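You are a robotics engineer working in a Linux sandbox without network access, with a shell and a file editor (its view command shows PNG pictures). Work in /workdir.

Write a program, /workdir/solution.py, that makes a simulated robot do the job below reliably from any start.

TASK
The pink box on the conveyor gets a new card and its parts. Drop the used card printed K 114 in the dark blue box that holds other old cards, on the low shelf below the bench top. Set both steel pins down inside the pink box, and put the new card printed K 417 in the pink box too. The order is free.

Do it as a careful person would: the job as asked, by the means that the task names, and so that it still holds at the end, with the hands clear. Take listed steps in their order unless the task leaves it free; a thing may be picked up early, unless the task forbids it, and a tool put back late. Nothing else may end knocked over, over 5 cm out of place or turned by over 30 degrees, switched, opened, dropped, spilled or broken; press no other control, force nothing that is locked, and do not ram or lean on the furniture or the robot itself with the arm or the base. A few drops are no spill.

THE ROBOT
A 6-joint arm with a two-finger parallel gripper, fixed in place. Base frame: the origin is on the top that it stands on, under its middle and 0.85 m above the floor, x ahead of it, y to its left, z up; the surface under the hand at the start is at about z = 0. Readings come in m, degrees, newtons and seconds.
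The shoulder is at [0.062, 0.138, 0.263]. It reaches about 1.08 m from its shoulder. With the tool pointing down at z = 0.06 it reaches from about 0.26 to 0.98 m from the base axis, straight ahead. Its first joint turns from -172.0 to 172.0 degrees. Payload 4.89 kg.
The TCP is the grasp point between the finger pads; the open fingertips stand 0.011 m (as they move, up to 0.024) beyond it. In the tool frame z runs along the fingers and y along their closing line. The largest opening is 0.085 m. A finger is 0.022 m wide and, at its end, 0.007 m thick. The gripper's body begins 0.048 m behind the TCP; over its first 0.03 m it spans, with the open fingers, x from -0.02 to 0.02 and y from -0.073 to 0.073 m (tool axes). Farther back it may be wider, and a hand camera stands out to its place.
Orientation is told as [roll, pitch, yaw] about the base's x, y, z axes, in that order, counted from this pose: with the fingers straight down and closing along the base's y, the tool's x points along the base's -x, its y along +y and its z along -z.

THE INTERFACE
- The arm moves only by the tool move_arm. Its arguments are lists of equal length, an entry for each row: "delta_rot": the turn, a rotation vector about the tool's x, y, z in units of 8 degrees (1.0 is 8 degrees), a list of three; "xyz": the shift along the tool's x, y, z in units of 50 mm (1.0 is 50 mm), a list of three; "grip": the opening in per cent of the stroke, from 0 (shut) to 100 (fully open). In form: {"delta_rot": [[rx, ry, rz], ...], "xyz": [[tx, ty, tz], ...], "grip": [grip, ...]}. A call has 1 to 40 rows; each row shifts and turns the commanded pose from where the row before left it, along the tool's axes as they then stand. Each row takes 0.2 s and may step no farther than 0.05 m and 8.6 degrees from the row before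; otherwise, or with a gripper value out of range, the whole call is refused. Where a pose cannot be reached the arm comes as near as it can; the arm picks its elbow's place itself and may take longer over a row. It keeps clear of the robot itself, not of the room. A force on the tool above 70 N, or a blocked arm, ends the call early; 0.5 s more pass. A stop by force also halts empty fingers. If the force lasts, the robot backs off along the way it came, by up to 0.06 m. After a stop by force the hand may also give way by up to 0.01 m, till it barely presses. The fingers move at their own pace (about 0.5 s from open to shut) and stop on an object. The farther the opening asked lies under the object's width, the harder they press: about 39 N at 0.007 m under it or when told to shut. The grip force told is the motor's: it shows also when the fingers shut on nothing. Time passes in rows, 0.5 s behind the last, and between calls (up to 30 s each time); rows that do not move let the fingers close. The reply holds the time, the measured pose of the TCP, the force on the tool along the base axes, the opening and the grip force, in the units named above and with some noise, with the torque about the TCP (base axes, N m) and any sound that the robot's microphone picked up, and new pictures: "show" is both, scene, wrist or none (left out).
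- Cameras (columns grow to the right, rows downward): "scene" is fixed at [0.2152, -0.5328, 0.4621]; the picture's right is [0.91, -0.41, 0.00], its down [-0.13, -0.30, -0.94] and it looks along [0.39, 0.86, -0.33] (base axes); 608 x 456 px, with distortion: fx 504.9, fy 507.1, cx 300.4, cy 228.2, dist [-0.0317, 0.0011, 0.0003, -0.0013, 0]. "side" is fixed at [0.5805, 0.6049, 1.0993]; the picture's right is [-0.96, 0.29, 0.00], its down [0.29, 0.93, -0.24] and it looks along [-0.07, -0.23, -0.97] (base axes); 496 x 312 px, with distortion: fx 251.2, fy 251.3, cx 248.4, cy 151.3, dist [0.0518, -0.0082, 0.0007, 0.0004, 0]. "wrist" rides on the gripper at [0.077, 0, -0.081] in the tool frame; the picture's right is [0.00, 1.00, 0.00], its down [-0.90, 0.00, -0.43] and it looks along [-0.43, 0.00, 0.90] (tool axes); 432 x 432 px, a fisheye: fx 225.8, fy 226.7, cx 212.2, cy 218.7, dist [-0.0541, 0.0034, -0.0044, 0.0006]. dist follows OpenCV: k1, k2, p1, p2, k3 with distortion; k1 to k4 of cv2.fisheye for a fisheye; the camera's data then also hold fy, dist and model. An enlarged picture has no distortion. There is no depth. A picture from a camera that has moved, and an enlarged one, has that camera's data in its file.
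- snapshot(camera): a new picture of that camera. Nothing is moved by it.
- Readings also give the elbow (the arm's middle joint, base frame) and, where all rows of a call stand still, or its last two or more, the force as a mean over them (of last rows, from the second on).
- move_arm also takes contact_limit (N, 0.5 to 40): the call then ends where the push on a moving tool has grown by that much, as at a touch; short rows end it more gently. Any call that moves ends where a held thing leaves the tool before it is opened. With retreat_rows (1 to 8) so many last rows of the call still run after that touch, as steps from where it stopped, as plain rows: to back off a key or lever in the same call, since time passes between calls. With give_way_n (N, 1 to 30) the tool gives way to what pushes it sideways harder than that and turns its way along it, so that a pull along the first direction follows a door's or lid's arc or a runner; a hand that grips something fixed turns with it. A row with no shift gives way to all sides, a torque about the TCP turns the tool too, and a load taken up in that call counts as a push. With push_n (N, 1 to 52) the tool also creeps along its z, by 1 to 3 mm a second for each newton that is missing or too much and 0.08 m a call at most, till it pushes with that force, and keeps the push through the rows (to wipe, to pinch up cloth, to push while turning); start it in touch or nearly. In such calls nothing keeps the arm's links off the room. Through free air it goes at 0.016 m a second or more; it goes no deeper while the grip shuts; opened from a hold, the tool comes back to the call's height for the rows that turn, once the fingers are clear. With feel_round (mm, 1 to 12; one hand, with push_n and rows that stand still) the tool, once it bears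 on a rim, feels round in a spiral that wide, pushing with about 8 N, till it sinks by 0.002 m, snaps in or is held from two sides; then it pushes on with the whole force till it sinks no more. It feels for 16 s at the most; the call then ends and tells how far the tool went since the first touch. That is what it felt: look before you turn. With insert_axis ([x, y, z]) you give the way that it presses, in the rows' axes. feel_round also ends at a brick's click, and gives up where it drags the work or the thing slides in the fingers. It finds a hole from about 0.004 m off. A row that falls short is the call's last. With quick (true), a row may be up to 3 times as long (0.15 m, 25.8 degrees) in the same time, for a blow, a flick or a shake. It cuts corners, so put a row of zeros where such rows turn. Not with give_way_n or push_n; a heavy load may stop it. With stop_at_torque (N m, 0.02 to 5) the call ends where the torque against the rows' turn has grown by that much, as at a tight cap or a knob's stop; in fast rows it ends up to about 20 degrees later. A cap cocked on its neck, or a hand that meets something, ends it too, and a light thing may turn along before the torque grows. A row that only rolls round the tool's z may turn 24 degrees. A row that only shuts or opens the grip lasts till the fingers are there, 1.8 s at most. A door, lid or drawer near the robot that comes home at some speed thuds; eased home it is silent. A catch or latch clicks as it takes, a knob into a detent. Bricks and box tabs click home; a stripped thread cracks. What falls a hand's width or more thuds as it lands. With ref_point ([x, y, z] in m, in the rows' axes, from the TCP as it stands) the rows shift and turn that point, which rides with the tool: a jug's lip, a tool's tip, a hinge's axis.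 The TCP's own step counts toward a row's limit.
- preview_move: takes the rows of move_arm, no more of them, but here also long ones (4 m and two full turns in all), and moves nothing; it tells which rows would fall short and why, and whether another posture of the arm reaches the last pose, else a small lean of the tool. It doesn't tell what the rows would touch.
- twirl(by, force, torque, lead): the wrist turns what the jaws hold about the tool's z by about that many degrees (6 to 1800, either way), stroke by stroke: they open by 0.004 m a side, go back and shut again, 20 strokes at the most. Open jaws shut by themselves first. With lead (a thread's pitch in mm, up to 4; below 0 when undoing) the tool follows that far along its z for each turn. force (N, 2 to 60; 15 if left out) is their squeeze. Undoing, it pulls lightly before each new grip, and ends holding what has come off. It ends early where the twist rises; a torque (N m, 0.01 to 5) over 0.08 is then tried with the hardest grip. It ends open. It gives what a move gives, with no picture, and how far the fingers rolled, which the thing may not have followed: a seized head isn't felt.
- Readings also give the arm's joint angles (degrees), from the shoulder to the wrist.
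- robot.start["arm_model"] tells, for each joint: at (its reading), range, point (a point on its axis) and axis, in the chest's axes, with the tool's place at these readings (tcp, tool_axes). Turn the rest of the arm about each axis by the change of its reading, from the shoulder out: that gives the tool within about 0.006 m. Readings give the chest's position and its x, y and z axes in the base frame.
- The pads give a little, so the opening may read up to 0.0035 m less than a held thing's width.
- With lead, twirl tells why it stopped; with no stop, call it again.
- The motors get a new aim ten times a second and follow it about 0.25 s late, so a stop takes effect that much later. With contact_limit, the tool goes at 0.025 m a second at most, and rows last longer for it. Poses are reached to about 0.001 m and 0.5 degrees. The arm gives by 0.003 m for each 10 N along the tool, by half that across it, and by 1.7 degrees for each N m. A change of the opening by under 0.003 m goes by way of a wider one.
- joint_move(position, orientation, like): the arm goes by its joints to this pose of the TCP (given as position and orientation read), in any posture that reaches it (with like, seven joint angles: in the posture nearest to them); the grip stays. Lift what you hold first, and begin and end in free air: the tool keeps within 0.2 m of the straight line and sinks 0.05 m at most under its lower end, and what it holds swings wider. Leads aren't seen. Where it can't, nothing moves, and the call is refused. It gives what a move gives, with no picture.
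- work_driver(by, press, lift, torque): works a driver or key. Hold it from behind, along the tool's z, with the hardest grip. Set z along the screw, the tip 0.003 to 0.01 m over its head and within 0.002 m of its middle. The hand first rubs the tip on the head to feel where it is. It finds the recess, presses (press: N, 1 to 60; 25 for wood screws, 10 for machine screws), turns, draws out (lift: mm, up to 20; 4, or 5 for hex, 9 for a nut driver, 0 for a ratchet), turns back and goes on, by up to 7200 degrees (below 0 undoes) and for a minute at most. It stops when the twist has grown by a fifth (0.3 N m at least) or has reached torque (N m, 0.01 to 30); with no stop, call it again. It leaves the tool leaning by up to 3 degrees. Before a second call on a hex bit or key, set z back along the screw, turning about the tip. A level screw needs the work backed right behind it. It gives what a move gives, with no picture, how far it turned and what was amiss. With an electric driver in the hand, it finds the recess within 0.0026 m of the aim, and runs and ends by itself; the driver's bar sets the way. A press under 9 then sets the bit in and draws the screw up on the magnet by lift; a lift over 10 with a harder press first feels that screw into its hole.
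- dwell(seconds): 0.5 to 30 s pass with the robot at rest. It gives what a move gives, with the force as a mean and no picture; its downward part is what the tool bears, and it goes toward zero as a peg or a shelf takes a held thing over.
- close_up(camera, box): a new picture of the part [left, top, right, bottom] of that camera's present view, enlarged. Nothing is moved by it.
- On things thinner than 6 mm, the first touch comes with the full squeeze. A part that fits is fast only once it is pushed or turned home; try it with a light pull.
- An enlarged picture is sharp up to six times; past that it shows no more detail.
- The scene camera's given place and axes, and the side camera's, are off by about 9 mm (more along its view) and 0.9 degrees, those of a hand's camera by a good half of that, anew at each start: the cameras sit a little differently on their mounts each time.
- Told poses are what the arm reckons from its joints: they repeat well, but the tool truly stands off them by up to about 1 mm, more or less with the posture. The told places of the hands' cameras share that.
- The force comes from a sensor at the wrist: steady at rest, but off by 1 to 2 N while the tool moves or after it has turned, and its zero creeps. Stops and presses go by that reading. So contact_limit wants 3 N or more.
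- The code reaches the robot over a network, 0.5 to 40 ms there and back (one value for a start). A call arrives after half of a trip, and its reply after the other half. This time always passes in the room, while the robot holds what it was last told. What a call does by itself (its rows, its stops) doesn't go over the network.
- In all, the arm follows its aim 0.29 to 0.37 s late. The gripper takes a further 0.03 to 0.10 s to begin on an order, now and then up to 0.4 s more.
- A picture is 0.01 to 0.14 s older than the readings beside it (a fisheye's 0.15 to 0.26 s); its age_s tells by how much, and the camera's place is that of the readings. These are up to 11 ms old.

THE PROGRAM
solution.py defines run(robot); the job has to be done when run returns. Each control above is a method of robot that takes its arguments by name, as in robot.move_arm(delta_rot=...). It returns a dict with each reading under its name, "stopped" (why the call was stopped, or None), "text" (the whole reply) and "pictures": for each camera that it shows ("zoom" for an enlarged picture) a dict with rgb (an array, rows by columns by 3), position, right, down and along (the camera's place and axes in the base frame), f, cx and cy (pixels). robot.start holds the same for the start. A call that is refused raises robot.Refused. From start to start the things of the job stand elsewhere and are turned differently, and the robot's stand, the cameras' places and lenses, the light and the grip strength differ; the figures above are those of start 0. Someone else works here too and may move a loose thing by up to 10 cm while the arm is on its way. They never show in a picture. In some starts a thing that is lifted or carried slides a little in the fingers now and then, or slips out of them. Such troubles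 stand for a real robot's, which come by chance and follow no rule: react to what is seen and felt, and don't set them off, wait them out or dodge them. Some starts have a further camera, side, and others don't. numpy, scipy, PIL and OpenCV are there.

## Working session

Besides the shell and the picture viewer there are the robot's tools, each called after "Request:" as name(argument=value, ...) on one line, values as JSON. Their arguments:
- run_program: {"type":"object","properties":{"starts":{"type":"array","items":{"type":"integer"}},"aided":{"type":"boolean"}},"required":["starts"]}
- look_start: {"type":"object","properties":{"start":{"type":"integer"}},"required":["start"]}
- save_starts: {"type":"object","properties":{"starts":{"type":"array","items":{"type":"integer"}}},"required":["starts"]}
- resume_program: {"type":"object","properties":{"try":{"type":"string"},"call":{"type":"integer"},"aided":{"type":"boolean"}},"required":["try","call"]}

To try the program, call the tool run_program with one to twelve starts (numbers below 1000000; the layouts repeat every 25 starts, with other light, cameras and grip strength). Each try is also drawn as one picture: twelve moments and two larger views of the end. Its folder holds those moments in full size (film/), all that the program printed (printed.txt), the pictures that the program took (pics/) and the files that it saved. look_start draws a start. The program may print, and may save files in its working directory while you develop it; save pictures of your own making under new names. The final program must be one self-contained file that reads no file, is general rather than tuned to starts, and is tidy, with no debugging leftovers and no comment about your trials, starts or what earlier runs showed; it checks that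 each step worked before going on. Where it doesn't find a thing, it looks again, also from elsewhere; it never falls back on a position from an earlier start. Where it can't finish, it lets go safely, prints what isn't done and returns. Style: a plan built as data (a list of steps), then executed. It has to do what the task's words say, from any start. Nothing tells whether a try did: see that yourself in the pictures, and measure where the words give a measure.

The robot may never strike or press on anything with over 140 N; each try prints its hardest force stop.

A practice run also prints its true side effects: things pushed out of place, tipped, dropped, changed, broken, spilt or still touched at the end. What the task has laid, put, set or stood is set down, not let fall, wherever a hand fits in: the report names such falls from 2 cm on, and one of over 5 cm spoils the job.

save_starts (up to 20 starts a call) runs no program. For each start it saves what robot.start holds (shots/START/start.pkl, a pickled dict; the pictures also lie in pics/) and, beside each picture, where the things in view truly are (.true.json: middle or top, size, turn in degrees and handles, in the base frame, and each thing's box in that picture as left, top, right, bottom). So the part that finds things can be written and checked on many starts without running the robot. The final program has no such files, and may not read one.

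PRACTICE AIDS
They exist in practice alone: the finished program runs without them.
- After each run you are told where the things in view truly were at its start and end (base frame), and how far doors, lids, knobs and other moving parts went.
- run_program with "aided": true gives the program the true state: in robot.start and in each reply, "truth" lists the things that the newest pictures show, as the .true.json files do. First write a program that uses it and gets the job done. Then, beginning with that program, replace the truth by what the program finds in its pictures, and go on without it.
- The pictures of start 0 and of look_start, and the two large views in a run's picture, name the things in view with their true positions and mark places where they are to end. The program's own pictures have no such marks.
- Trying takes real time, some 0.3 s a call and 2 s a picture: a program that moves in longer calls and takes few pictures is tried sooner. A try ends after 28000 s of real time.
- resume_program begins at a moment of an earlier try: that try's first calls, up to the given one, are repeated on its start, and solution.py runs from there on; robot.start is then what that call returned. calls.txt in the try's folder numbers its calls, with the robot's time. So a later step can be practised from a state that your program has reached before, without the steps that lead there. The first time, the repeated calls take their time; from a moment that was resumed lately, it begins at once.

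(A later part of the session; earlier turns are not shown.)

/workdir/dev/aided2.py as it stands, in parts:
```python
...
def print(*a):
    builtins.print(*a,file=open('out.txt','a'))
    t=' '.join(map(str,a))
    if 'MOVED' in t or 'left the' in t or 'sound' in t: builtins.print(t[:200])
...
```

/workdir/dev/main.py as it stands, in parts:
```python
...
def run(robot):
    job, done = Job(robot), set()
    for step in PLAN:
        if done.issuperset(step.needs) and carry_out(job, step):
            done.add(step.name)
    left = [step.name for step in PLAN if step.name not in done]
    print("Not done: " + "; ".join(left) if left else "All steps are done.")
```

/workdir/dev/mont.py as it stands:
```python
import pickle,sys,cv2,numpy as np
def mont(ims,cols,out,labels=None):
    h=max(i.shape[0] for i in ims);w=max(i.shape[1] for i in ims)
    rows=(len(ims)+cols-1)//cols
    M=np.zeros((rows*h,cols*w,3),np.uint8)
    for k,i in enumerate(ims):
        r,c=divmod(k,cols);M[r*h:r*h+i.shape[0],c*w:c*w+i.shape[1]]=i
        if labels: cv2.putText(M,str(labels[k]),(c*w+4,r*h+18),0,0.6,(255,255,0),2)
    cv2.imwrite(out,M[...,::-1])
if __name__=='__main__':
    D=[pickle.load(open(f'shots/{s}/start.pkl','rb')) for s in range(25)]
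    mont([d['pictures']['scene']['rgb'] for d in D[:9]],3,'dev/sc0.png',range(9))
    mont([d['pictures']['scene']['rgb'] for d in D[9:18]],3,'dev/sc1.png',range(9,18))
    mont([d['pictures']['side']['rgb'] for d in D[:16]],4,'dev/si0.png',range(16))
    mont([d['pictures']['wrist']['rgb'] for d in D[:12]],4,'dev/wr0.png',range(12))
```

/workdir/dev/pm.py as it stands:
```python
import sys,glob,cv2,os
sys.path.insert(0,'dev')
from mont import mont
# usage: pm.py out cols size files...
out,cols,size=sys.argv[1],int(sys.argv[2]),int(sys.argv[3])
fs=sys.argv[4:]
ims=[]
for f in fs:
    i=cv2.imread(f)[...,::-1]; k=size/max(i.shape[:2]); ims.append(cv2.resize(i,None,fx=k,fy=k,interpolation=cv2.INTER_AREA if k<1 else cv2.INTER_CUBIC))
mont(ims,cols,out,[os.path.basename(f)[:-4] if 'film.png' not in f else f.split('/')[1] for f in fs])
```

Request:
run_program(starts=[304,310,311,312,313,315,317,318,319,320,321,323])

```text
start 304: the program ran to its end; ended at 257 s after 152 calls; force stops 0; side effects: none; picture: runs/032_start304/film.png
truly, at the start (base frame, m): used card middle [0.245, -0.57, 0.125], turned -90.0 degrees; small plastic box middle [0.364, -0.152, -0.223], turned -171.0 degrees; steel pin middle [0.089, -0.768, 0.027], turned -43.0 degrees; plastic box middle [0.7, -0.1, 0.074], turned -90.0 degrees; steel pin middle [0.086, -0.818, 0.027], turned -38.0 degrees; box card middle [0.33, -0.57, 0.125], turned -90.0 degrees; right card clip middle [0.612, -0.245, 0.06], turned to -0.0 degrees (shut 0.0, open 12.0)
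truly, at the end (base frame, m): used card middle [0.36, -0.153, -0.292], turned -82.0 degrees; small plastic box middle [0.364, -0.152, -0.223], turned -171.0 degrees; steel pin middle [0.685, -0.146, 0.027], turned -45.0 degrees; plastic box middle [0.7, -0.1, 0.074], turned -90.0 degrees; steel pin middle [0.619, -0.144, 0.027], turned -78.0 degrees; box card middle [0.77, -0.103, 0.004], turned -90.0 degrees; right card clip middle [0.612, -0.245, 0.06], turned to -0.0 degrees (shut 0.0, open 12.0); conveyor roller middle [0.705, -0.239, -0.025], turned to 0.0 degrees (shut 0.0, open 360.0); conveyor roller middle [0.705, -0.295, -0.025], turned to 0.0 degrees (shut 0.0, open 360.0); conveyor roller middle [0.705, -0.351, -0.025], turned to 0.0 degrees (shut 0.0, open 360.0); clamp jaw middle [1.007, -0.04, 0.068], slid to 0.0 (shut 0.0, open 0.04); conveyor roller middle [0.705, -0.405, -0.025], turned to 0.0 degrees (shut 0.0, open 360.0)
truly, parts that move: right card clip turns from 0 (shut) to 12 (open) degrees: -0 at the start, -0 to -0 on the way, -0 at the end; conveyor roller turns from 0 (shut) to 360 (open) degrees: 0 at the start, 0 to 0 on the way, 0 at the end; conveyor roller turns from 0 (shut) to 360 (open) degrees: 0 at the start, 0 to 0 on the way, 0 at the end; conveyor roller turns from 0 (shut) to 360 (open) degrees: 0 at the start, 0 to 0 on the way, 0 at the end; conveyor roller turns from 0 (shut) to 360 (open) degrees: 0 at the start, 0 to 0 on the way, 0 at the end; conveyor roller turns from 0 (shut) to 360 (open) degrees: 0 at the start, 0 to 0 on the way, 0 at the end; conveyor roller turns from 0 (shut) to 360 (open) degrees: 0 at the start, 0 to 0 on the way, 0 at the end; conveyor roller turns from 0 (shut) to 360 (open) degrees: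 0 at the start, 0 to 0 on the way, 0 at the end
set the first pin in the pink box: the fingers are empty
All steps are done.

start 310: the program ran to its end; ended at 225 s after 128 calls; force stops 0; side effects: none; picture: runs/032_start310/film.png
truly, at the start (base frame, m): used card middle [0.647, -0.3, 0.125], turned -45.0 degrees; small plastic box middle [0.443, 0.071, -0.223], turned 67.0 degrees; steel pin middle [0.623, -0.604, 0.027], turned 2.0 degrees; plastic box middle [0.636, 0.354, 0.074], turned -45.0 degrees; steel pin middle [0.657, -0.642, 0.027], turned 7.0 degrees; box card middle [0.707, -0.24, 0.125], turned -45.0 degrees
truly, at the end (base frame, m): used card middle [0.443, 0.066, -0.292], turned -24.0 degrees; small plastic box middle [0.443, 0.071, -0.223], turned 67.0 degrees; steel pin middle [0.655, 0.311, 0.027], turned 1.0 degrees; plastic box middle [0.636, 0.354, 0.074], turned -45.0 degrees; steel pin middle [0.61, 0.265, 0.027], turned 97.0 degrees; box card middle [0.684, 0.402, 0.004], turned -45.0 degrees; right card clip middle [0.677, 0.189, 0.06], turned to -0.0 degrees (shut 0.0, open 12.0); conveyor roller middle [0.738, 0.259, -0.025], turned to 0.0 degrees (shut 0.0, open 360.0); conveyor roller middle [0.778, 0.22, -0.025], turned to 0.0 degrees (shut 0.0, open 360.0); conveyor roller middle [0.817, 0.18, -0.025], turned to 0.0 degrees (shut 0.0, open 360.0); clamp jaw middle [0.811, 0.613, 0.068], slid to 0.0 (shut 0.0, open 0.04); conveyor roller middle [0.856, 0.142, -0.025], turned to 0.0 degrees (shut 0.0, open 360.0); conveyor roller middle [0.5, 0.497, -0.025], turned to 0.0 degrees (shut 0.0, open 360.0)
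truly, parts that move: right card clip turns from 0 (shut) to 12 (open) degrees: -0 at the start, -0 to -0 on the way, -0 at the end; conveyor roller turns from 0 (shut) to 360 (open) degrees: 0 at the start, 0 to 0 on the way, 0 at the end; conveyor roller turns from 0 (shut) to 360 (open) degrees: 0 at the start, 0 to 0 on the way, 0 at the end; conveyor roller turns from 0 (shut) to 360 (open) degrees: 0 at the start, 0 to 0 on the way, 0 at the end; conveyor roller turns from 0 (shut) to 360 (open) degrees: 0 at the start, 0 to 0 on the way, 0 at the end; conveyor roller turns from 0 (shut) to 360 (open) degrees: 0 at the start, 0 to 0 on the way, 0 at the end; conveyor roller turns from 0 (shut) to 360 (open) degrees: 0 at the start, 0 to 0 on the way, 0 at the end; conveyor roller turns from 0 (shut) to 360 (open) degrees: 0 at the start, 0 to 0 on the way, 0 at the end
All steps are done.

start 311: the program ran to its end; ended at 244 s after 141 calls; force stops 0; side effects: none; picture: runs/032_start311/film.png
truly, at the start (base frame, m): used card middle [0.67, 0.245, 0.125], turned 0.0 degrees; small plastic box middle [0.219, 0.331, -0.223], turned -102.0 degrees; steel pin middle [0.868, 0.136, 0.027], turned 47.0 degrees; plastic box middle [0.2, 0.7, 0.074], turned 0.0 degrees; steel pin middle [0.918, 0.133, 0.027], turned 52.0 degrees; box card middle [0.67, 0.33, 0.125], turned 0.0 degrees; right card clip middle [0.345, 0.612, 0.06], turned to -0.0 degrees (shut 0.0, open 12.0)
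truly, at the end (base frame, m): used card middle [0.225, 0.332, -0.292], turned 168.0 degrees; small plastic box middle [0.219, 0.331, -0.223], turned -102.0 degrees; steel pin middle [0.245, 0.684, 0.027], turned 66.0 degrees; plastic box middle [0.2, 0.7, 0.074], turned 0.0 degrees; steel pin middle [0.246, 0.62, 0.027], turned -39.0 degrees; box card middle [0.2, 0.771, 0.004], turned 0.0 degrees; right card clip middle [0.345, 0.612, 0.06], turned to -0.0 degrees (shut 0.0, open 12.0); conveyor roller middle [0.339, 0.705, -0.025], turned to 0.0 degrees (shut 0.0, open 360.0); conveyor roller middle [0.395, 0.705, -0.025], turned to 0.0 degrees (shut 0.0, open 360.0); conveyor roller middle [0.451, 0.705, -0.025], turned to 0.0 degrees (shut 0.0, open 360.0); clamp jaw middle [0.14, 1.007, 0.068], slid to 0.0 (shut 0.0, open 0.04); conveyor roller middle [0.505, 0.705, -0.025], turned to 0.0 degrees (shut 0.0, open 360.0); conveyor roller middle [0.003, 0.705, -0.025], turned to 0.0 degrees (shut 0.0, open 360.0)
truly, parts that move: right card clip turns from 0 (shut) to 12 (open) degrees: -0 at the start, -0 to -0 on the way, -0 at the end; conveyor roller turns from 0 (shut) to 360 (open) degrees: 0 at the start, 0 to 0 on the way, 0 at the end; conveyor roller turns from 0 (shut) to 360 (open) degrees: 0 at the start, 0 to 0 on the way, 0 at the end; conveyor roller turns from 0 (shut) to 360 (open) degrees: 0 at the start, 0 to 0 on the way, 0 at the end; conveyor roller turns from 0 (shut) to 360 (open) degrees: 0 at the start, 0 to 0 on the way, 0 at the end; conveyor roller turns from 0 (shut) to 360 (open) degrees: 0 at the start, 0 to 0 on the way, 0 at the end; conveyor roller turns from 0 (shut) to 360 (open) degrees: 0 at the start, 0 to 0 on the way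, 0 at the end; conveyor roller turns from 0 (shut) to 360 (open) degrees: 0 at the start, 0 to 0 on the way, 0 at the end
set the first pin in the pink box: the fingers are empty
All steps are done.

start 312: the program ran to its end; ended at 227 s after 128 calls; force stops 0; side effects: none; picture: runs/032_start312/film.png
truly, at the start (base frame, m): used card middle [0.67, 0.245, 0.125], turned 0.0 degrees; small plastic box middle [0.338, 0.359, -0.223], turned 4.0 degrees; steel pin middle [0.868, 0.04, 0.027], turned 47.0 degrees; plastic box middle [0.2, 0.7, 0.074], turned 0.0 degrees; steel pin middle [0.918, 0.037, 0.027], turned 52.0 degrees; box card middle [0.67, 0.33, 0.125], turned 0.0 degrees
truly, at the end (base frame, m): used card middle [0.337, 0.359, -0.292], turned 94.0 degrees; small plastic box middle [0.338, 0.359, -0.223], turned 4.0 degrees; steel pin middle [0.246, 0.684, 0.027], turned 47.0 degrees; plastic box middle [0.2, 0.7, 0.074], turned 0.0 degrees; steel pin middle [0.243, 0.62, 0.027], turned -38.0 degrees; box card middle [0.2, 0.769, 0.004], turned 0.0 degrees; left card clip middle [0.055, 0.788, 0.06], turned to -0.0 degrees (shut 0.0, open 12.0); conveyor roller middle [0.339, 0.705, -0.025], turned to 0.0 degrees (shut 0.0, open 360.0); conveyor roller middle [0.395, 0.705, -0.025], turned to 0.0 degrees (shut 0.0, open 360.0); conveyor roller middle [0.451, 0.705, -0.025], turned to 0.0 degrees (shut 0.0, open 360.0); drive roller middle [0.059, 0.705, -0.025], turned to 0.0 degrees (shut 0.0, open 360.0); clamp jaw middle [0.14, 1.007, 0.068], slid to 0.0 (shut 0.0, open 0.04); conveyor roller middle [0.505, 0.705, -0.025], turned to 0.0 degrees (shut 0.0, open 360.0); conveyor roller middle [0.003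, 0.705, -0.025], turned to 0.0 degrees (shut 0.0, open 360.0)
truly, parts that move: right card clip turns from 0 (shut) to 12 (open) degrees: -0 at the start, -0 to -0 on the way, -0 at the end; conveyor roller turns from 0 (shut) to 360 (open) degrees: 0 at the start, 0 to 0 on the way, 0 at the end; conveyor roller turns from 0 (shut) to 360 (open) degrees: 0 at the start, 0 to 0 on the way, 0 at the end; conveyor roller turns from 0 (shut) to 360 (open) degrees: 0 at the start, 0 to 0 on the way, 0 at the end; conveyor roller turns from 0 (shut) to 360 (open) degrees: 0 at the start, 0 to 0 on the way, 0 at the end; conveyor roller turns from 0 (shut) to 360 (open) degrees: 0 at the start, 0 to 0 on the way, 0 at the end; conveyor roller turns from 0 (shut) to 360 (open) degrees: 0 at the start, 0 to 0 on the way, 0 at the end; conveyor roller turns from 0 (shut) to 360 (open) degrees: 0 at the start, 0 to 0 on the way, 0 at the end
All steps are done.

start 313: the program ran to its end; ended at 225 s after 128 calls; force stops 0; side effects: none; picture: runs/032_start313/film.png
truly, at the start (base frame, m): used card middle [0.67, 0.245, 0.125], turned 0.0 degrees; small plastic box middle [0.251, 0.326, -0.223], turned 89.0 degrees; steel pin middle [0.868, 0.063, 0.027], turned 47.0 degrees; plastic box middle [0.2, 0.7, 0.074], turned 0.0 degrees; steel pin middle [0.918, 0.06, 0.027], turned 52.0 degrees; box card middle [0.67, 0.33, 0.125], turned 0.0 degrees; right card clip middle [0.345, 0.612, 0.06], turned to -0.0 degrees (shut 0.0, open 12.0)
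truly, at the end (base frame, m): used card middle [0.254, 0.324, -0.292], turned 178.0 degrees; small plastic box middle [0.251, 0.326, -0.223], turned 89.0 degrees; steel pin middle [0.244, 0.685, 0.027], turned 45.0 degrees; plastic box middle [0.2, 0.7, 0.074], turned 0.0 degrees; steel pin middle [0.244, 0.621, 0.027], turned -41.0 degrees; box card middle [0.2, 0.77, 0.004], turned 0.0 degrees; right card clip middle [0.345, 0.612, 0.06], turned to -0.0 degrees (shut 0.0, open 12.0); conveyor roller middle [0.339, 0.705, -0.025], turned to 0.0 degrees (shut 0.0, open 360.0); conveyor roller middle [0.395, 0.705, -0.025], turned to 0.0 degrees (shut 0.0, open 360.0); conveyor roller middle [0.451, 0.705, -0.025], turned to 0.0 degrees (shut 0.0, open 360.0); clamp jaw middle [0.14, 1.007, 0.068], slid to 0.0 (shut 0.0, open 0.04); conveyor roller middle [0.505, 0.705, -0.025], turned to 0.0 degrees (shut 0.0, open 360.0); conveyor roller middle [0.003, 0.705, -0.025], turned to 0.0 degrees (shut 0.0, open 360.0)
truly, parts that move: right card clip turns from 0 (shut) to 12 (open) degrees: -0 at the start, -0 to -0 on the way, -0 at the end; conveyor roller turns from 0 (shut) to 360 (open) degrees: 0 at the start, 0 to 0 on the way, 0 at the end; conveyor roller turns from 0 (shut) to 360 (open) degrees: 0 at the start, 0 to 0 on the way, 0 at the end; conveyor roller turns from 0 (shut) to 360 (open) degrees: 0 at the start, 0 to 0 on the way, 0 at the end; conveyor roller turns from 0 (shut) to 360 (open) degrees: 0 at the start, 0 to 0 on the way, 0 at the end; conveyor roller turns from 0 (shut) to 360 (open) degrees: 0 at the start, 0 to 0 on the way, 0 at the end; conveyor roller turns from 0 (shut) to 360 (open) degrees: 0 at the start, 0 to 0 on the way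, 0 at the end; conveyor roller turns from 0 (shut) to 360 (open) degrees: 0 at the start, 0 to 0 on the way, 0 at the end
All steps are done.

start 315: the program ran to its end; ended at 223 s after 128 calls; force stops 0; side effects: none; picture: runs/032_start315/film.png
truly, at the start (base frame, m): used card middle [0.67, 0.245, 0.125], turned 0.0 degrees; small plastic box middle [0.293, 0.381, -0.223], turned 103.0 degrees; steel pin middle [0.868, 0.074, 0.027], turned 47.0 degrees; plastic box middle [0.2, 0.7, 0.074], turned 0.0 degrees; steel pin middle [0.918, 0.071, 0.027], turned 52.0 degrees; box card middle [0.67, 0.33, 0.125], turned 0.0 degrees; parts bin middle [0.661, 0.275, 0.063], turned 0.0 degrees
truly, at the end (base frame, m): used card middle [0.301, 0.363, -0.292], turned 12.0 degrees; small plastic box middle [0.293, 0.381, -0.223], turned 103.0 degrees; steel pin middle [0.244, 0.684, 0.027], turned 46.0 degrees; plastic box middle [0.2, 0.7, 0.074], turned 0.0 degrees; steel pin middle [0.242, 0.62, 0.027], turned -38.0 degrees; box card middle [0.201, 0.77, 0.004], turned -1.0 degrees; right card clip middle [0.345, 0.612, 0.06], turned to -0.0 degrees (shut 0.0, open 12.0); conveyor roller middle [0.339, 0.705, -0.025], turned to 0.0 degrees (shut 0.0, open 360.0); conveyor roller middle [0.395, 0.705, -0.025], turned to 0.0 degrees (shut 0.0, open 360.0); drive roller middle [0.059, 0.705, -0.025], turned to 0.0 degrees (shut 0.0, open 360.0); conveyor roller middle [0.451, 0.705, -0.025], turned to 0.0 degrees (shut 0.0, open 360.0); clamp jaw middle [0.14, 1.007, 0.068], slid to 0.0 (shut 0.0, open 0.04); conveyor roller middle [0.505, 0.705, -0.025], turned to 0.0 degrees (shut 0.0, open 360.0); conveyor roller middle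 [0.003, 0.705, -0.025], turned to 0.0 degrees (shut 0.0, open 360.0)
truly, parts that move: right card clip turns from 0 (shut) to 12 (open) degrees: -0 at the start, -0 to -0 on the way, -0 at the end; conveyor roller turns from 0 (shut) to 360 (open) degrees: 0 at the start, 0 to 0 on the way, 0 at the end; conveyor roller turns from 0 (shut) to 360 (open) degrees: 0 at the start, 0 to 0 on the way, 0 at the end; conveyor roller turns from 0 (shut) to 360 (open) degrees: 0 at the start, 0 to 0 on the way, 0 at the end; conveyor roller turns from 0 (shut) to 360 (open) degrees: 0 at the start, 0 to 0 on the way, 0 at the end; conveyor roller turns from 0 (shut) to 360 (open) degrees: 0 at the start, 0 to 0 on the way, 0 at the end; conveyor roller turns from 0 (shut) to 360 (open) degrees: 0 at the start, 0 to 0 on the way, 0 at the end; conveyor roller turns from 0 (shut) to 360 (open) degrees: 0 at the start, 0 to 0 on the way, 0 at the end
All steps are done.

start 317: the program ran to its end; ended at 252 s after 138 calls; force stops 0; side effects: none; picture: runs/032_start317/film.png
truly, at the start (base frame, m): used card middle [0.245, -0.32, 0.125], turned -90.0 degrees; small plastic box middle [0.392, 0.127, -0.223], turned -4.0 degrees; steel pin middle [0.112, -0.518, 0.027], turned -43.0 degrees; plastic box middle [0.7, 0.15, 0.074], turned -90.0 degrees; steel pin middle [0.109, -0.568, 0.027], turned -38.0 degrees; box card middle [0.33, -0.32, 0.125], turned -90.0 degrees; parts bin middle [0.275, -0.311, 0.063], turned -90.0 degrees
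truly, at the end (base frame, m): used card middle [0.353, 0.127, -0.292], turned -94.0 degrees; small plastic box middle [0.392, 0.127, -0.223], turned -4.0 degrees; steel pin middle [0.683, 0.147, 0.027], turned -45.0 degrees; plastic box middle [0.7, 0.15, 0.074], turned -90.0 degrees; steel pin middle [0.618, 0.105, 0.027], turned -128.0 degrees; box card middle [0.767, 0.148, 0.004], turned -91.0 degrees; right card clip middle [0.612, 0.005, 0.06], turned to -0.0 degrees (shut 0.0, open 12.0); conveyor roller middle [0.705, 0.011, -0.025], turned to 0.0 degrees (shut 0.0, open 360.0); conveyor roller middle [0.705, -0.045, -0.025], turned to 0.0 degrees (shut 0.0, open 360.0); conveyor roller middle [0.705, -0.101, -0.025], turned to 0.0 degrees (shut 0.0, open 360.0); clamp jaw middle [1.007, 0.21, 0.068], slid to 0.0 (shut 0.0, open 0.04); conveyor roller middle [0.705, -0.155, -0.025], turned to 0.0 degrees (shut 0.0, open 360.0); conveyor roller middle [0.705, 0.347, -0.025], turned to 0.0 degrees (shut 0.0, open 360.0)
truly, parts that move: right card clip turns from 0 (shut) to 12 (open) degrees: -0 at the start, -0 to -0 on the way, -0 at the end; conveyor roller turns from 0 (shut) to 360 (open) degrees: 0 at the start, 0 to 0 on the way, 0 at the end; conveyor roller turns from 0 (shut) to 360 (open) degrees: 0 at the start, 0 to 0 on the way, 0 at the end; conveyor roller turns from 0 (shut) to 360 (open) degrees: 0 at the start, 0 to 0 on the way, 0 at the end; conveyor roller turns from 0 (shut) to 360 (open) degrees: 0 at the start, 0 to 0 on the way, 0 at the end; conveyor roller turns from 0 (shut) to 360 (open) degrees: 0 at the start, 0 to 0 on the way, 0 at the end; conveyor roller turns from 0 (shut) to 360 (open) degrees: 0 at the start, 0 to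 0 on the way, 0 at the end; conveyor roller turns from 0 (shut) to 360 (open) degrees: 0 at the start, 0 to 0 on the way, 0 at the end
set the second pin in the pink box: the fingers are empty
All steps are done.

start 318: the program ran to its end; ended at 221 s after 125 calls; force stops 0; side effects: none; picture: runs/032_start318/film.png
truly, at the start (base frame, m): used card middle [0.245, -0.47, 0.125], turned -90.0 degrees; small plastic box middle [0.338, -0.099, -0.223], turned 178.0 degrees; steel pin middle [0.176, -0.668, 0.027], turned -43.0 degrees; plastic box middle [0.7, 0.0, 0.074], turned -90.0 degrees; steel pin middle [0.173, -0.718, 0.027], turned -38.0 degrees; box card middle [0.33, -0.47, 0.125], turned -90.0 degrees; right card clip middle [0.612, -0.145, 0.06], turned to -0.0 degrees (shut 0.0, open 12.0); conveyor roller middle [0.705, -0.027, -0.025], turned to 0.0 degrees (shut 0.0, open 360.0); conveyor roller middle [0.705, 0.029, -0.025], turned to 0.0 degrees (shut 0.0, open 360.0)
truly, at the end (base frame, m): used card middle [0.339, -0.101, -0.292], turned -92.0 degrees; small plastic box middle [0.338, -0.099, -0.223], turned 178.0 degrees; steel pin middle [0.62, -0.043, 0.027], turned -44.0 degrees; plastic box middle [0.7, 0.0, 0.074], turned -90.0 degrees; steel pin middle [0.686, -0.046, 0.027], turned -134.0 degrees; box card middle [0.771, 0.001, 0.004], turned -90.0 degrees; right card clip middle [0.612, -0.145, 0.06], turned to -0.0 degrees (shut 0.0, open 12.0); conveyor roller middle [0.705, -0.139, -0.025], turned to 0.0 degrees (shut 0.0, open 360.0); conveyor roller middle [0.705, -0.195, -0.025], turned to 0.0 degrees (shut 0.0, open 360.0); conveyor roller middle [0.705, -0.251, -0.025], turned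 to 0.0 degrees (shut 0.0, open 360.0); clamp jaw middle [1.007, 0.06, 0.068], slid to 0.0 (shut 0.0, open 0.04); conveyor roller middle [0.705, -0.305, -0.025], turned to 0.0 degrees (shut 0.0, open 360.0)
truly, parts that move: right card clip turns from 0 (shut) to 12 (open) degrees: -0 at the start, -0 to -0 on the way, -0 at the end; conveyor roller turns from 0 (shut) to 360 (open) degrees: 0 at the start, 0 to 0 on the way, 0 at the end; conveyor roller turns from 0 (shut) to 360 (open) degrees: 0 at the start, 0 to 0 on the way, 0 at the end; conveyor roller turns from 0 (shut) to 360 (open) degrees: 0 at the start, 0 to 0 on the way, 0 at the end; conveyor roller turns from 0 (shut) to 360 (open) degrees: 0 at the start, 0 to 0 on the way, 0 at the end; conveyor roller turns from 0 (shut) to 360 (open) degrees: 0 at the start, 0 to 0 on the way, 0 at the end; conveyor roller turns from 0 (shut) to 360 (open) degrees: 0 at the start, 0 to 0 on the way, 0 at the end; conveyor roller turns from 0 (shut) to 360 (open) degrees: 0 at the start, 0 to 0 on the way, 0 at the end
All steps are done.

start 319: the program ran to its end; ended at 221 s after 128 calls; force stops 0; side effects: none; picture: runs/032_start319/film.png
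truly, at the start (base frame, m): used card middle [0.67, 0.245, 0.125], turned 0.0 degrees; small plastic box middle [0.196, 0.396, -0.223], turned -50.0 degrees; steel pin middle [0.868, 0.124, 0.027], turned 47.0 degrees; plastic box middle [0.2, 0.7, 0.074], turned 0.0 degrees; steel pin middle [0.918, 0.121, 0.027], turned 52.0 degrees; box card middle [0.67, 0.33, 0.125], turned 0.0 degrees
truly, at the end (base frame, m): used card middle [0.211, 0.382, -0.292], turned 40.0 degrees; small plastic box middle [0.196, 0.396, -0.223], turned -50.0 degrees; steel pin middle [0.245, 0.683, 0.027], turned 46.0 degrees; plastic box middle [0.2, 0.7, 0.074], turned 0.0 degrees; steel pin middle [0.246, 0.618, 0.027], turned -38.0 degrees; box card middle [0.201, 0.768, 0.004], turned 0.0 degrees; right card clip middle [0.345, 0.612, 0.06], turned to -0.0 degrees (shut 0.0, open 12.0); conveyor roller middle [0.339, 0.705, -0.025], turned to 0.0 degrees (shut 0.0, open 360.0); conveyor roller middle [0.395, 0.705, -0.025], turned to 0.0 degrees (shut 0.0, open 360.0); conveyor roller middle [0.451, 0.705, -0.025], turned to 0.0 degrees (shut 0.0, open 360.0); drive roller middle [0.059, 0.705, -0.025], turned to 0.0 degrees (shut 0.0, open 360.0); clamp jaw middle [0.14, 1.007, 0.068], slid to 0.0 (shut 0.0, open 0.04); conveyor roller middle [0.505, 0.705, -0.025], turned to 0.0 degrees (shut 0.0, open 360.0); conveyor roller middle [0.003, 0.705, -0.025], turned to 0.0 degrees (shut 0.0, open 360.0)
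truly, parts that move: right card clip turns from 0 (shut) to 12 (open) degrees: -0 at the start, -0 to -0 on the way, -0 at the end; conveyor roller turns from 0 (shut) to 360 (open) degrees: 0 at the start, 0 to 0 on the way, 0 at the end; conveyor roller turns from 0 (shut) to 360 (open) degrees: 0 at the start, 0 to 0 on the way, 0 at the end; conveyor roller turns from 0 (shut) to 360 (open) degrees: 0 at the start, 0 to 0 on the way, 0 at the end; conveyor roller turns from 0 (shut) to 360 (open) degrees: 0 at the start, 0 to 0 on the way, 0 at the end; conveyor roller turns from 0 (shut) to 360 (open) degrees: 0 at the start, 0 to 0 on the way, 0 at the end; conveyor roller turns from 0 (shut) to 360 (open) degrees: 0 at the start, 0 to 0 on the way, 0 at the end; drive roller turns from 0 (shut) to 360 (open) degrees: 0 at the start, 0 to 0 on the way, 0 at the end
All steps are done.

start 320: the program ran to its end; ended at 218 s after 128 calls; force stops 0; side effects: none; picture: runs/032_start320/film.png
truly, at the start (base frame, m): used card middle [0.647, -0.3, 0.125], turned -45.0 degrees; small plastic box middle [0.465, 0.05, -0.223], turned -107.0 degrees; steel pin middle [0.62, -0.607, 0.027], turned 2.0 degrees; plastic box middle [0.636, 0.354, 0.074], turned -45.0 degrees; steel pin middle [0.653, -0.646, 0.027], turned 7.0 degrees; box card middle [0.707, -0.24, 0.125], turned -45.0 degrees; right card clip middle [0.677, 0.189, 0.06], turned to -0.0 degrees (shut 0.0, open 12.0)
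truly, at the end (base frame, m): used card middle [0.466, 0.047, -0.292], turned -18.0 degrees; small plastic box middle [0.465, 0.05, -0.223], turned -107.0 degrees; steel pin middle [0.655, 0.311, 0.027], turned 0.0 degrees; plastic box middle [0.636, 0.354, 0.074], turned -45.0 degrees; steel pin middle [0.61, 0.263, 0.027], turned 96.0 degrees; box card middle [0.684, 0.402, 0.004], turned -45.0 degrees; right card clip middle [0.677, 0.189, 0.06], turned to -0.0 degrees (shut 0.0, open 12.0); conveyor roller middle [0.738, 0.259, -0.025], turned to 0.0 degrees (shut 0.0, open 360.0); conveyor roller middle [0.778, 0.22, -0.025], turned to 0.0 degrees (shut 0.0, open 360.0); conveyor roller middle [0.817, 0.18, -0.025], turned to 0.0 degrees (shut 0.0, open 360.0); clamp jaw middle [0.811, 0.613, 0.068], slid to 0.0 (shut 0.0, open 0.04); conveyor roller middle [0.856, 0.142, -0.025], turned to 0.0 degrees (shut 0.0, open 360.0); conveyor roller middle [0.5, 0.497, -0.025], turned to 0.0 degrees (shut 0.0, open 360.0)
truly, parts that move: right card clip turns from 0 (shut) to 12 (open) degrees: -0 at the start, -0 to -0 on the way, -0 at the end; conveyor roller turns from 0 (shut) to 360 (open) degrees: 0 at the start, 0 to 0 on the way, 0 at the end; conveyor roller turns from 0 (shut) to 360 (open) degrees: 0 at the start, 0 to 0 on the way, 0 at the end; conveyor roller turns from 0 (shut) to 360 (open) degrees: 0 at the start, 0 to 0 on the way, 0 at the end; conveyor roller turns from 0 (shut) to 360 (open) degrees: 0 at the start, 0 to 0 on the way, 0 at the end; conveyor roller turns from 0 (shut) to 360 (open) degrees: 0 at the start, 0 to 0 on the way, 0 at the end; conveyor roller turns from 0 (shut) to 360 (open) degrees: 0 at the start, 0 to 0 on the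 way, 0 at the end; conveyor roller turns from 0 (shut) to 360 (open) degrees: 0 at the start, 0 to 0 on the way, 0 at the end
All steps are done.

start 321: the program ran to its end; ended at 222 s after 125 calls; force stops 0; side effects: none; picture: runs/032_start321/film.png
truly, at the start (base frame, m): used card middle [0.245, -0.42, 0.125], turned -90.0 degrees; small plastic box middle [0.358, 0.051, -0.223], turned 17.0 degrees; steel pin middle [0.122, -0.618, 0.027], turned -43.0 degrees; plastic box middle [0.7, 0.05, 0.074], turned -90.0 degrees; steel pin middle [0.119, -0.668, 0.027], turned -38.0 degrees; box card middle [0.33, -0.42, 0.125], turned -90.0 degrees; right card clip middle [0.612, -0.095, 0.06], turned to -0.0 degrees (shut 0.0, open 12.0)
truly, at the end (base frame, m): used card middle [0.36, 0.047, -0.292], turned -72.0 degrees; small plastic box middle [0.358, 0.051, -0.223], turned 17.0 degrees; steel pin middle [0.622, 0.005, 0.027], turned -44.0 degrees; plastic box middle [0.7, 0.05, 0.074], turned -90.0 degrees; steel pin middle [0.687, 0.005, 0.027], turned -128.0 degrees; box card middle [0.771, 0.051, 0.004], turned -90.0 degrees; right card clip middle [0.612, -0.095, 0.06], turned to -0.0 degrees (shut 0.0, open 12.0); conveyor roller middle [0.705, -0.089, -0.025], turned to 0.0 degrees (shut 0.0, open 360.0); conveyor roller middle [0.705, -0.145, -0.025], turned to 0.0 degrees (shut 0.0, open 360.0); conveyor roller middle [0.705, -0.201, -0.025], turned to 0.0 degrees (shut 0.0, open 360.0); clamp jaw middle [1.007, 0.11, 0.068], slid to 0.0 (shut 0.0, open 0.04); conveyor roller middle [0.705, -0.255, -0.025], turned to 0.0 degrees (shut 0.0, open 360.0); conveyor roller middle [0.705, 0.247, -0.025], turned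 to 0.0 degrees (shut 0.0, open 360.0)
truly, parts that move: right card clip turns from 0 (shut) to 12 (open) degrees: -0 at the start, -0 to -0 on the way, -0 at the end; conveyor roller turns from 0 (shut) to 360 (open) degrees: 0 at the start, 0 to 0 on the way, 0 at the end; conveyor roller turns from 0 (shut) to 360 (open) degrees: 0 at the start, 0 to 0 on the way, 0 at the end; conveyor roller turns from 0 (shut) to 360 (open) degrees: 0 at the start, 0 to 0 on the way, 0 at the end; conveyor roller turns from 0 (shut) to 360 (open) degrees: 0 at the start, 0 to 0 on the way, 0 at the end; conveyor roller turns from 0 (shut) to 360 (open) degrees: 0 at the start, 0 to 0 on the way, 0 at the end; conveyor roller turns from 0 (shut) to 360 (open) degrees: 0 at the start, 0 to 0 on the way, 0 at the end; conveyor roller turns from 0 (shut) to 360 (open) degrees: 0 at the start, 0 to 0 on the way, 0 at the end
All steps are done.

start 323: the program ran to its end; ended at 231 s after 125 calls; force stops 0; side effects: none; picture: runs/032_start323/film.png
truly, at the start (base frame, m): used card middle [0.364, -0.088, 0.125], turned -45.0 degrees; small plastic box middle [0.097, 0.317, -0.223], turned -117.0 degrees; steel pin middle [0.386, -0.347, 0.027], turned 2.0 degrees; plastic box middle [0.353, 0.566, 0.074], turned -45.0 degrees; steel pin middle [0.419, -0.385, 0.027], turned 7.0 degrees; box card middle [0.424, -0.028, 0.125], turned -45.0 degrees; parts bin middle [0.379, -0.061, 0.063], turned -45.0 degrees; ink pad middle [0.62, -0.311, 0.006], turned -45.0 degrees
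truly, at the end (base frame, m): used card middle [0.098, 0.314, -0.292], turned -25.0 degrees; small plastic box middle [0.097, 0.317, -0.223], turned -117.0 degrees; steel pin middle [0.327, 0.476, 0.027], turned 1.0 degrees; plastic box middle [0.353, 0.566, 0.074], turned -45.0 degrees; steel pin middle [0.372, 0.523, 0.027], turned 96.0 degrees; box card middle [0.4, 0.613, 0.004], turned -45.0 degrees; right card clip middle [0.394, 0.401, 0.06], turned to -0.0 degrees (shut 0.0, open 12.0); conveyor roller middle [0.455, 0.471, -0.025], turned to 0.0 degrees (shut 0.0, open 360.0); conveyor roller middle [0.495, 0.432, -0.025], turned to 0.0 degrees (shut 0.0, open 360.0); conveyor roller middle [0.534, 0.392, -0.025], turned to 0.0 degrees (shut 0.0, open 360.0); clamp jaw middle [0.529, 0.825, 0.068], slid to 0.0 (shut 0.0, open 0.04); conveyor roller middle [0.573, 0.354, -0.025], turned to 0.0 degrees (shut 0.0, open 360.0); conveyor roller middle [0.218, 0.709, -0.025], turned to 0.0 degrees (shut 0.0, open 360.0)
truly, parts that move: right card clip turns from 0 (shut) to 12 (open) degrees: -0 at the start, -0 to -0 on the way, -0 at the end; conveyor roller turns from 0 (shut) to 360 (open) degrees: 0 at the start, 0 to 0 on the way, 0 at the end; conveyor roller turns from 0 (shut) to 360 (open) degrees: 0 at the start, 0 to 0 on the way, 0 at the end; conveyor roller turns from 0 (shut) to 360 (open) degrees: 0 at the start, 0 to 0 on the way, 0 at the end; conveyor roller turns from 0 (shut) to 360 (open) degrees: 0 at the start, 0 to 0 on the way, 0 at the end; conveyor roller turns from 0 (shut) to 360 (open) degrees: 0 at the start, 0 to 0 on the way, 0 at the end; conveyor roller turns from 0 (shut) to 360 (open) degrees: 0 at the start, 0 to 0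 on the way, 0 at the end; conveyor roller turns from 0 (shut) to 360 (open) degrees: 0 at the start, 0 to 0 on the way, 0 at the end
All steps are done.
```

```bash
cd /workdir && cmp solution.py dev/main.py && python - <<'E'
import glob,subprocess
fs=[]
for s in (304,311,317):
    z=sorted(glob.glob(f'runs/032_start{s}/pics/*zoom*.png'))
    print(s,[f.split('/')[-1][:3] for f in z])
    fs+= [z[6]]+z[-7:]
subprocess.run(['python','dev/pm.py','/tmp/b.png','8','200']+fs)
E
```

```text
304 ['012', '017', '022', '027', '034', '039', '059', '064', '083', '100', '116', '138', '143', '158', '178', '182']
311 ['016', '021', '026', '031', '037', '042', '062', '067', '086', '102', '117', '138', '143', '164', '168']
317 ['012', '017', '022', '027', '033', '038', '059', '064', '084', '100', '122', '127', '143', '163', '168']
```

View /workdir/runs/032_start317/film.png

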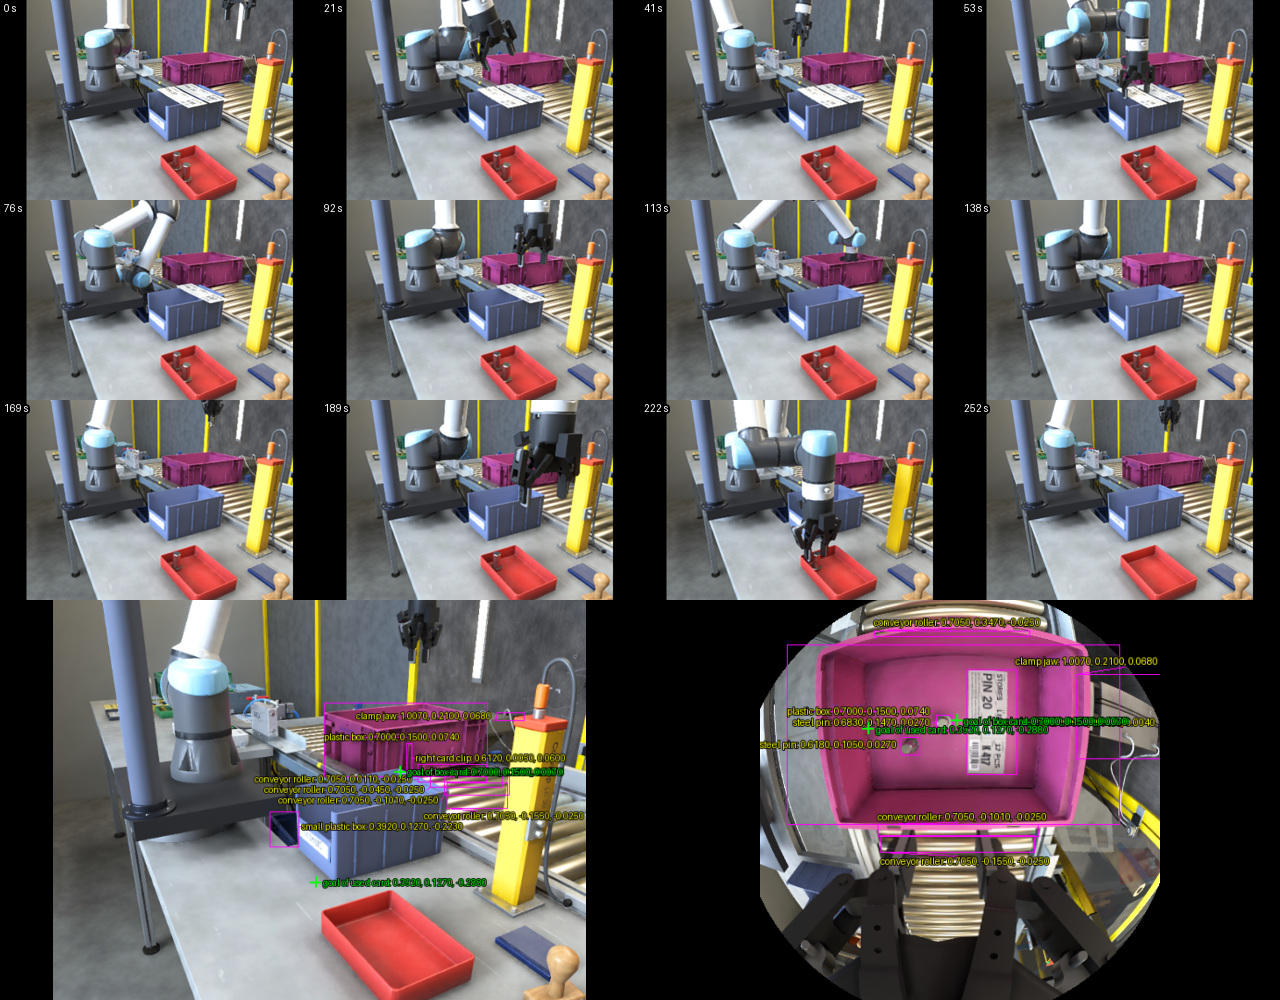

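View /tmp/b.png

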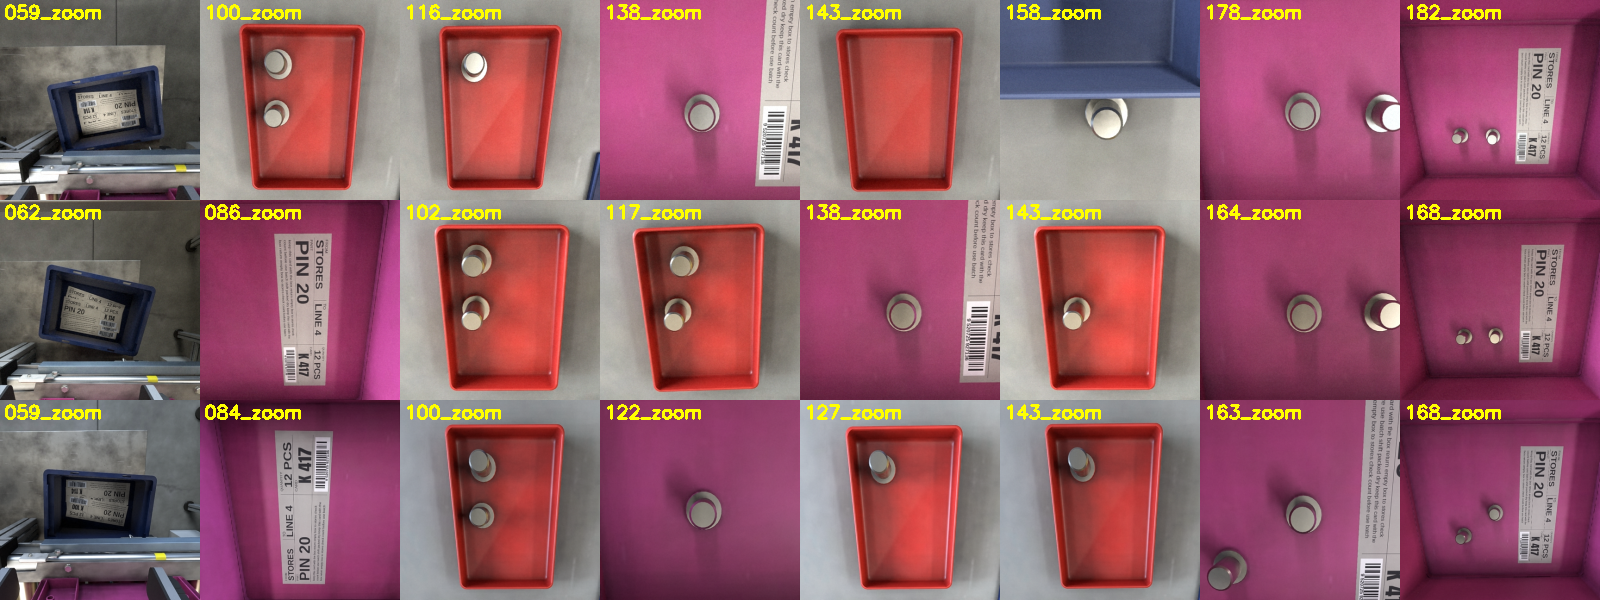

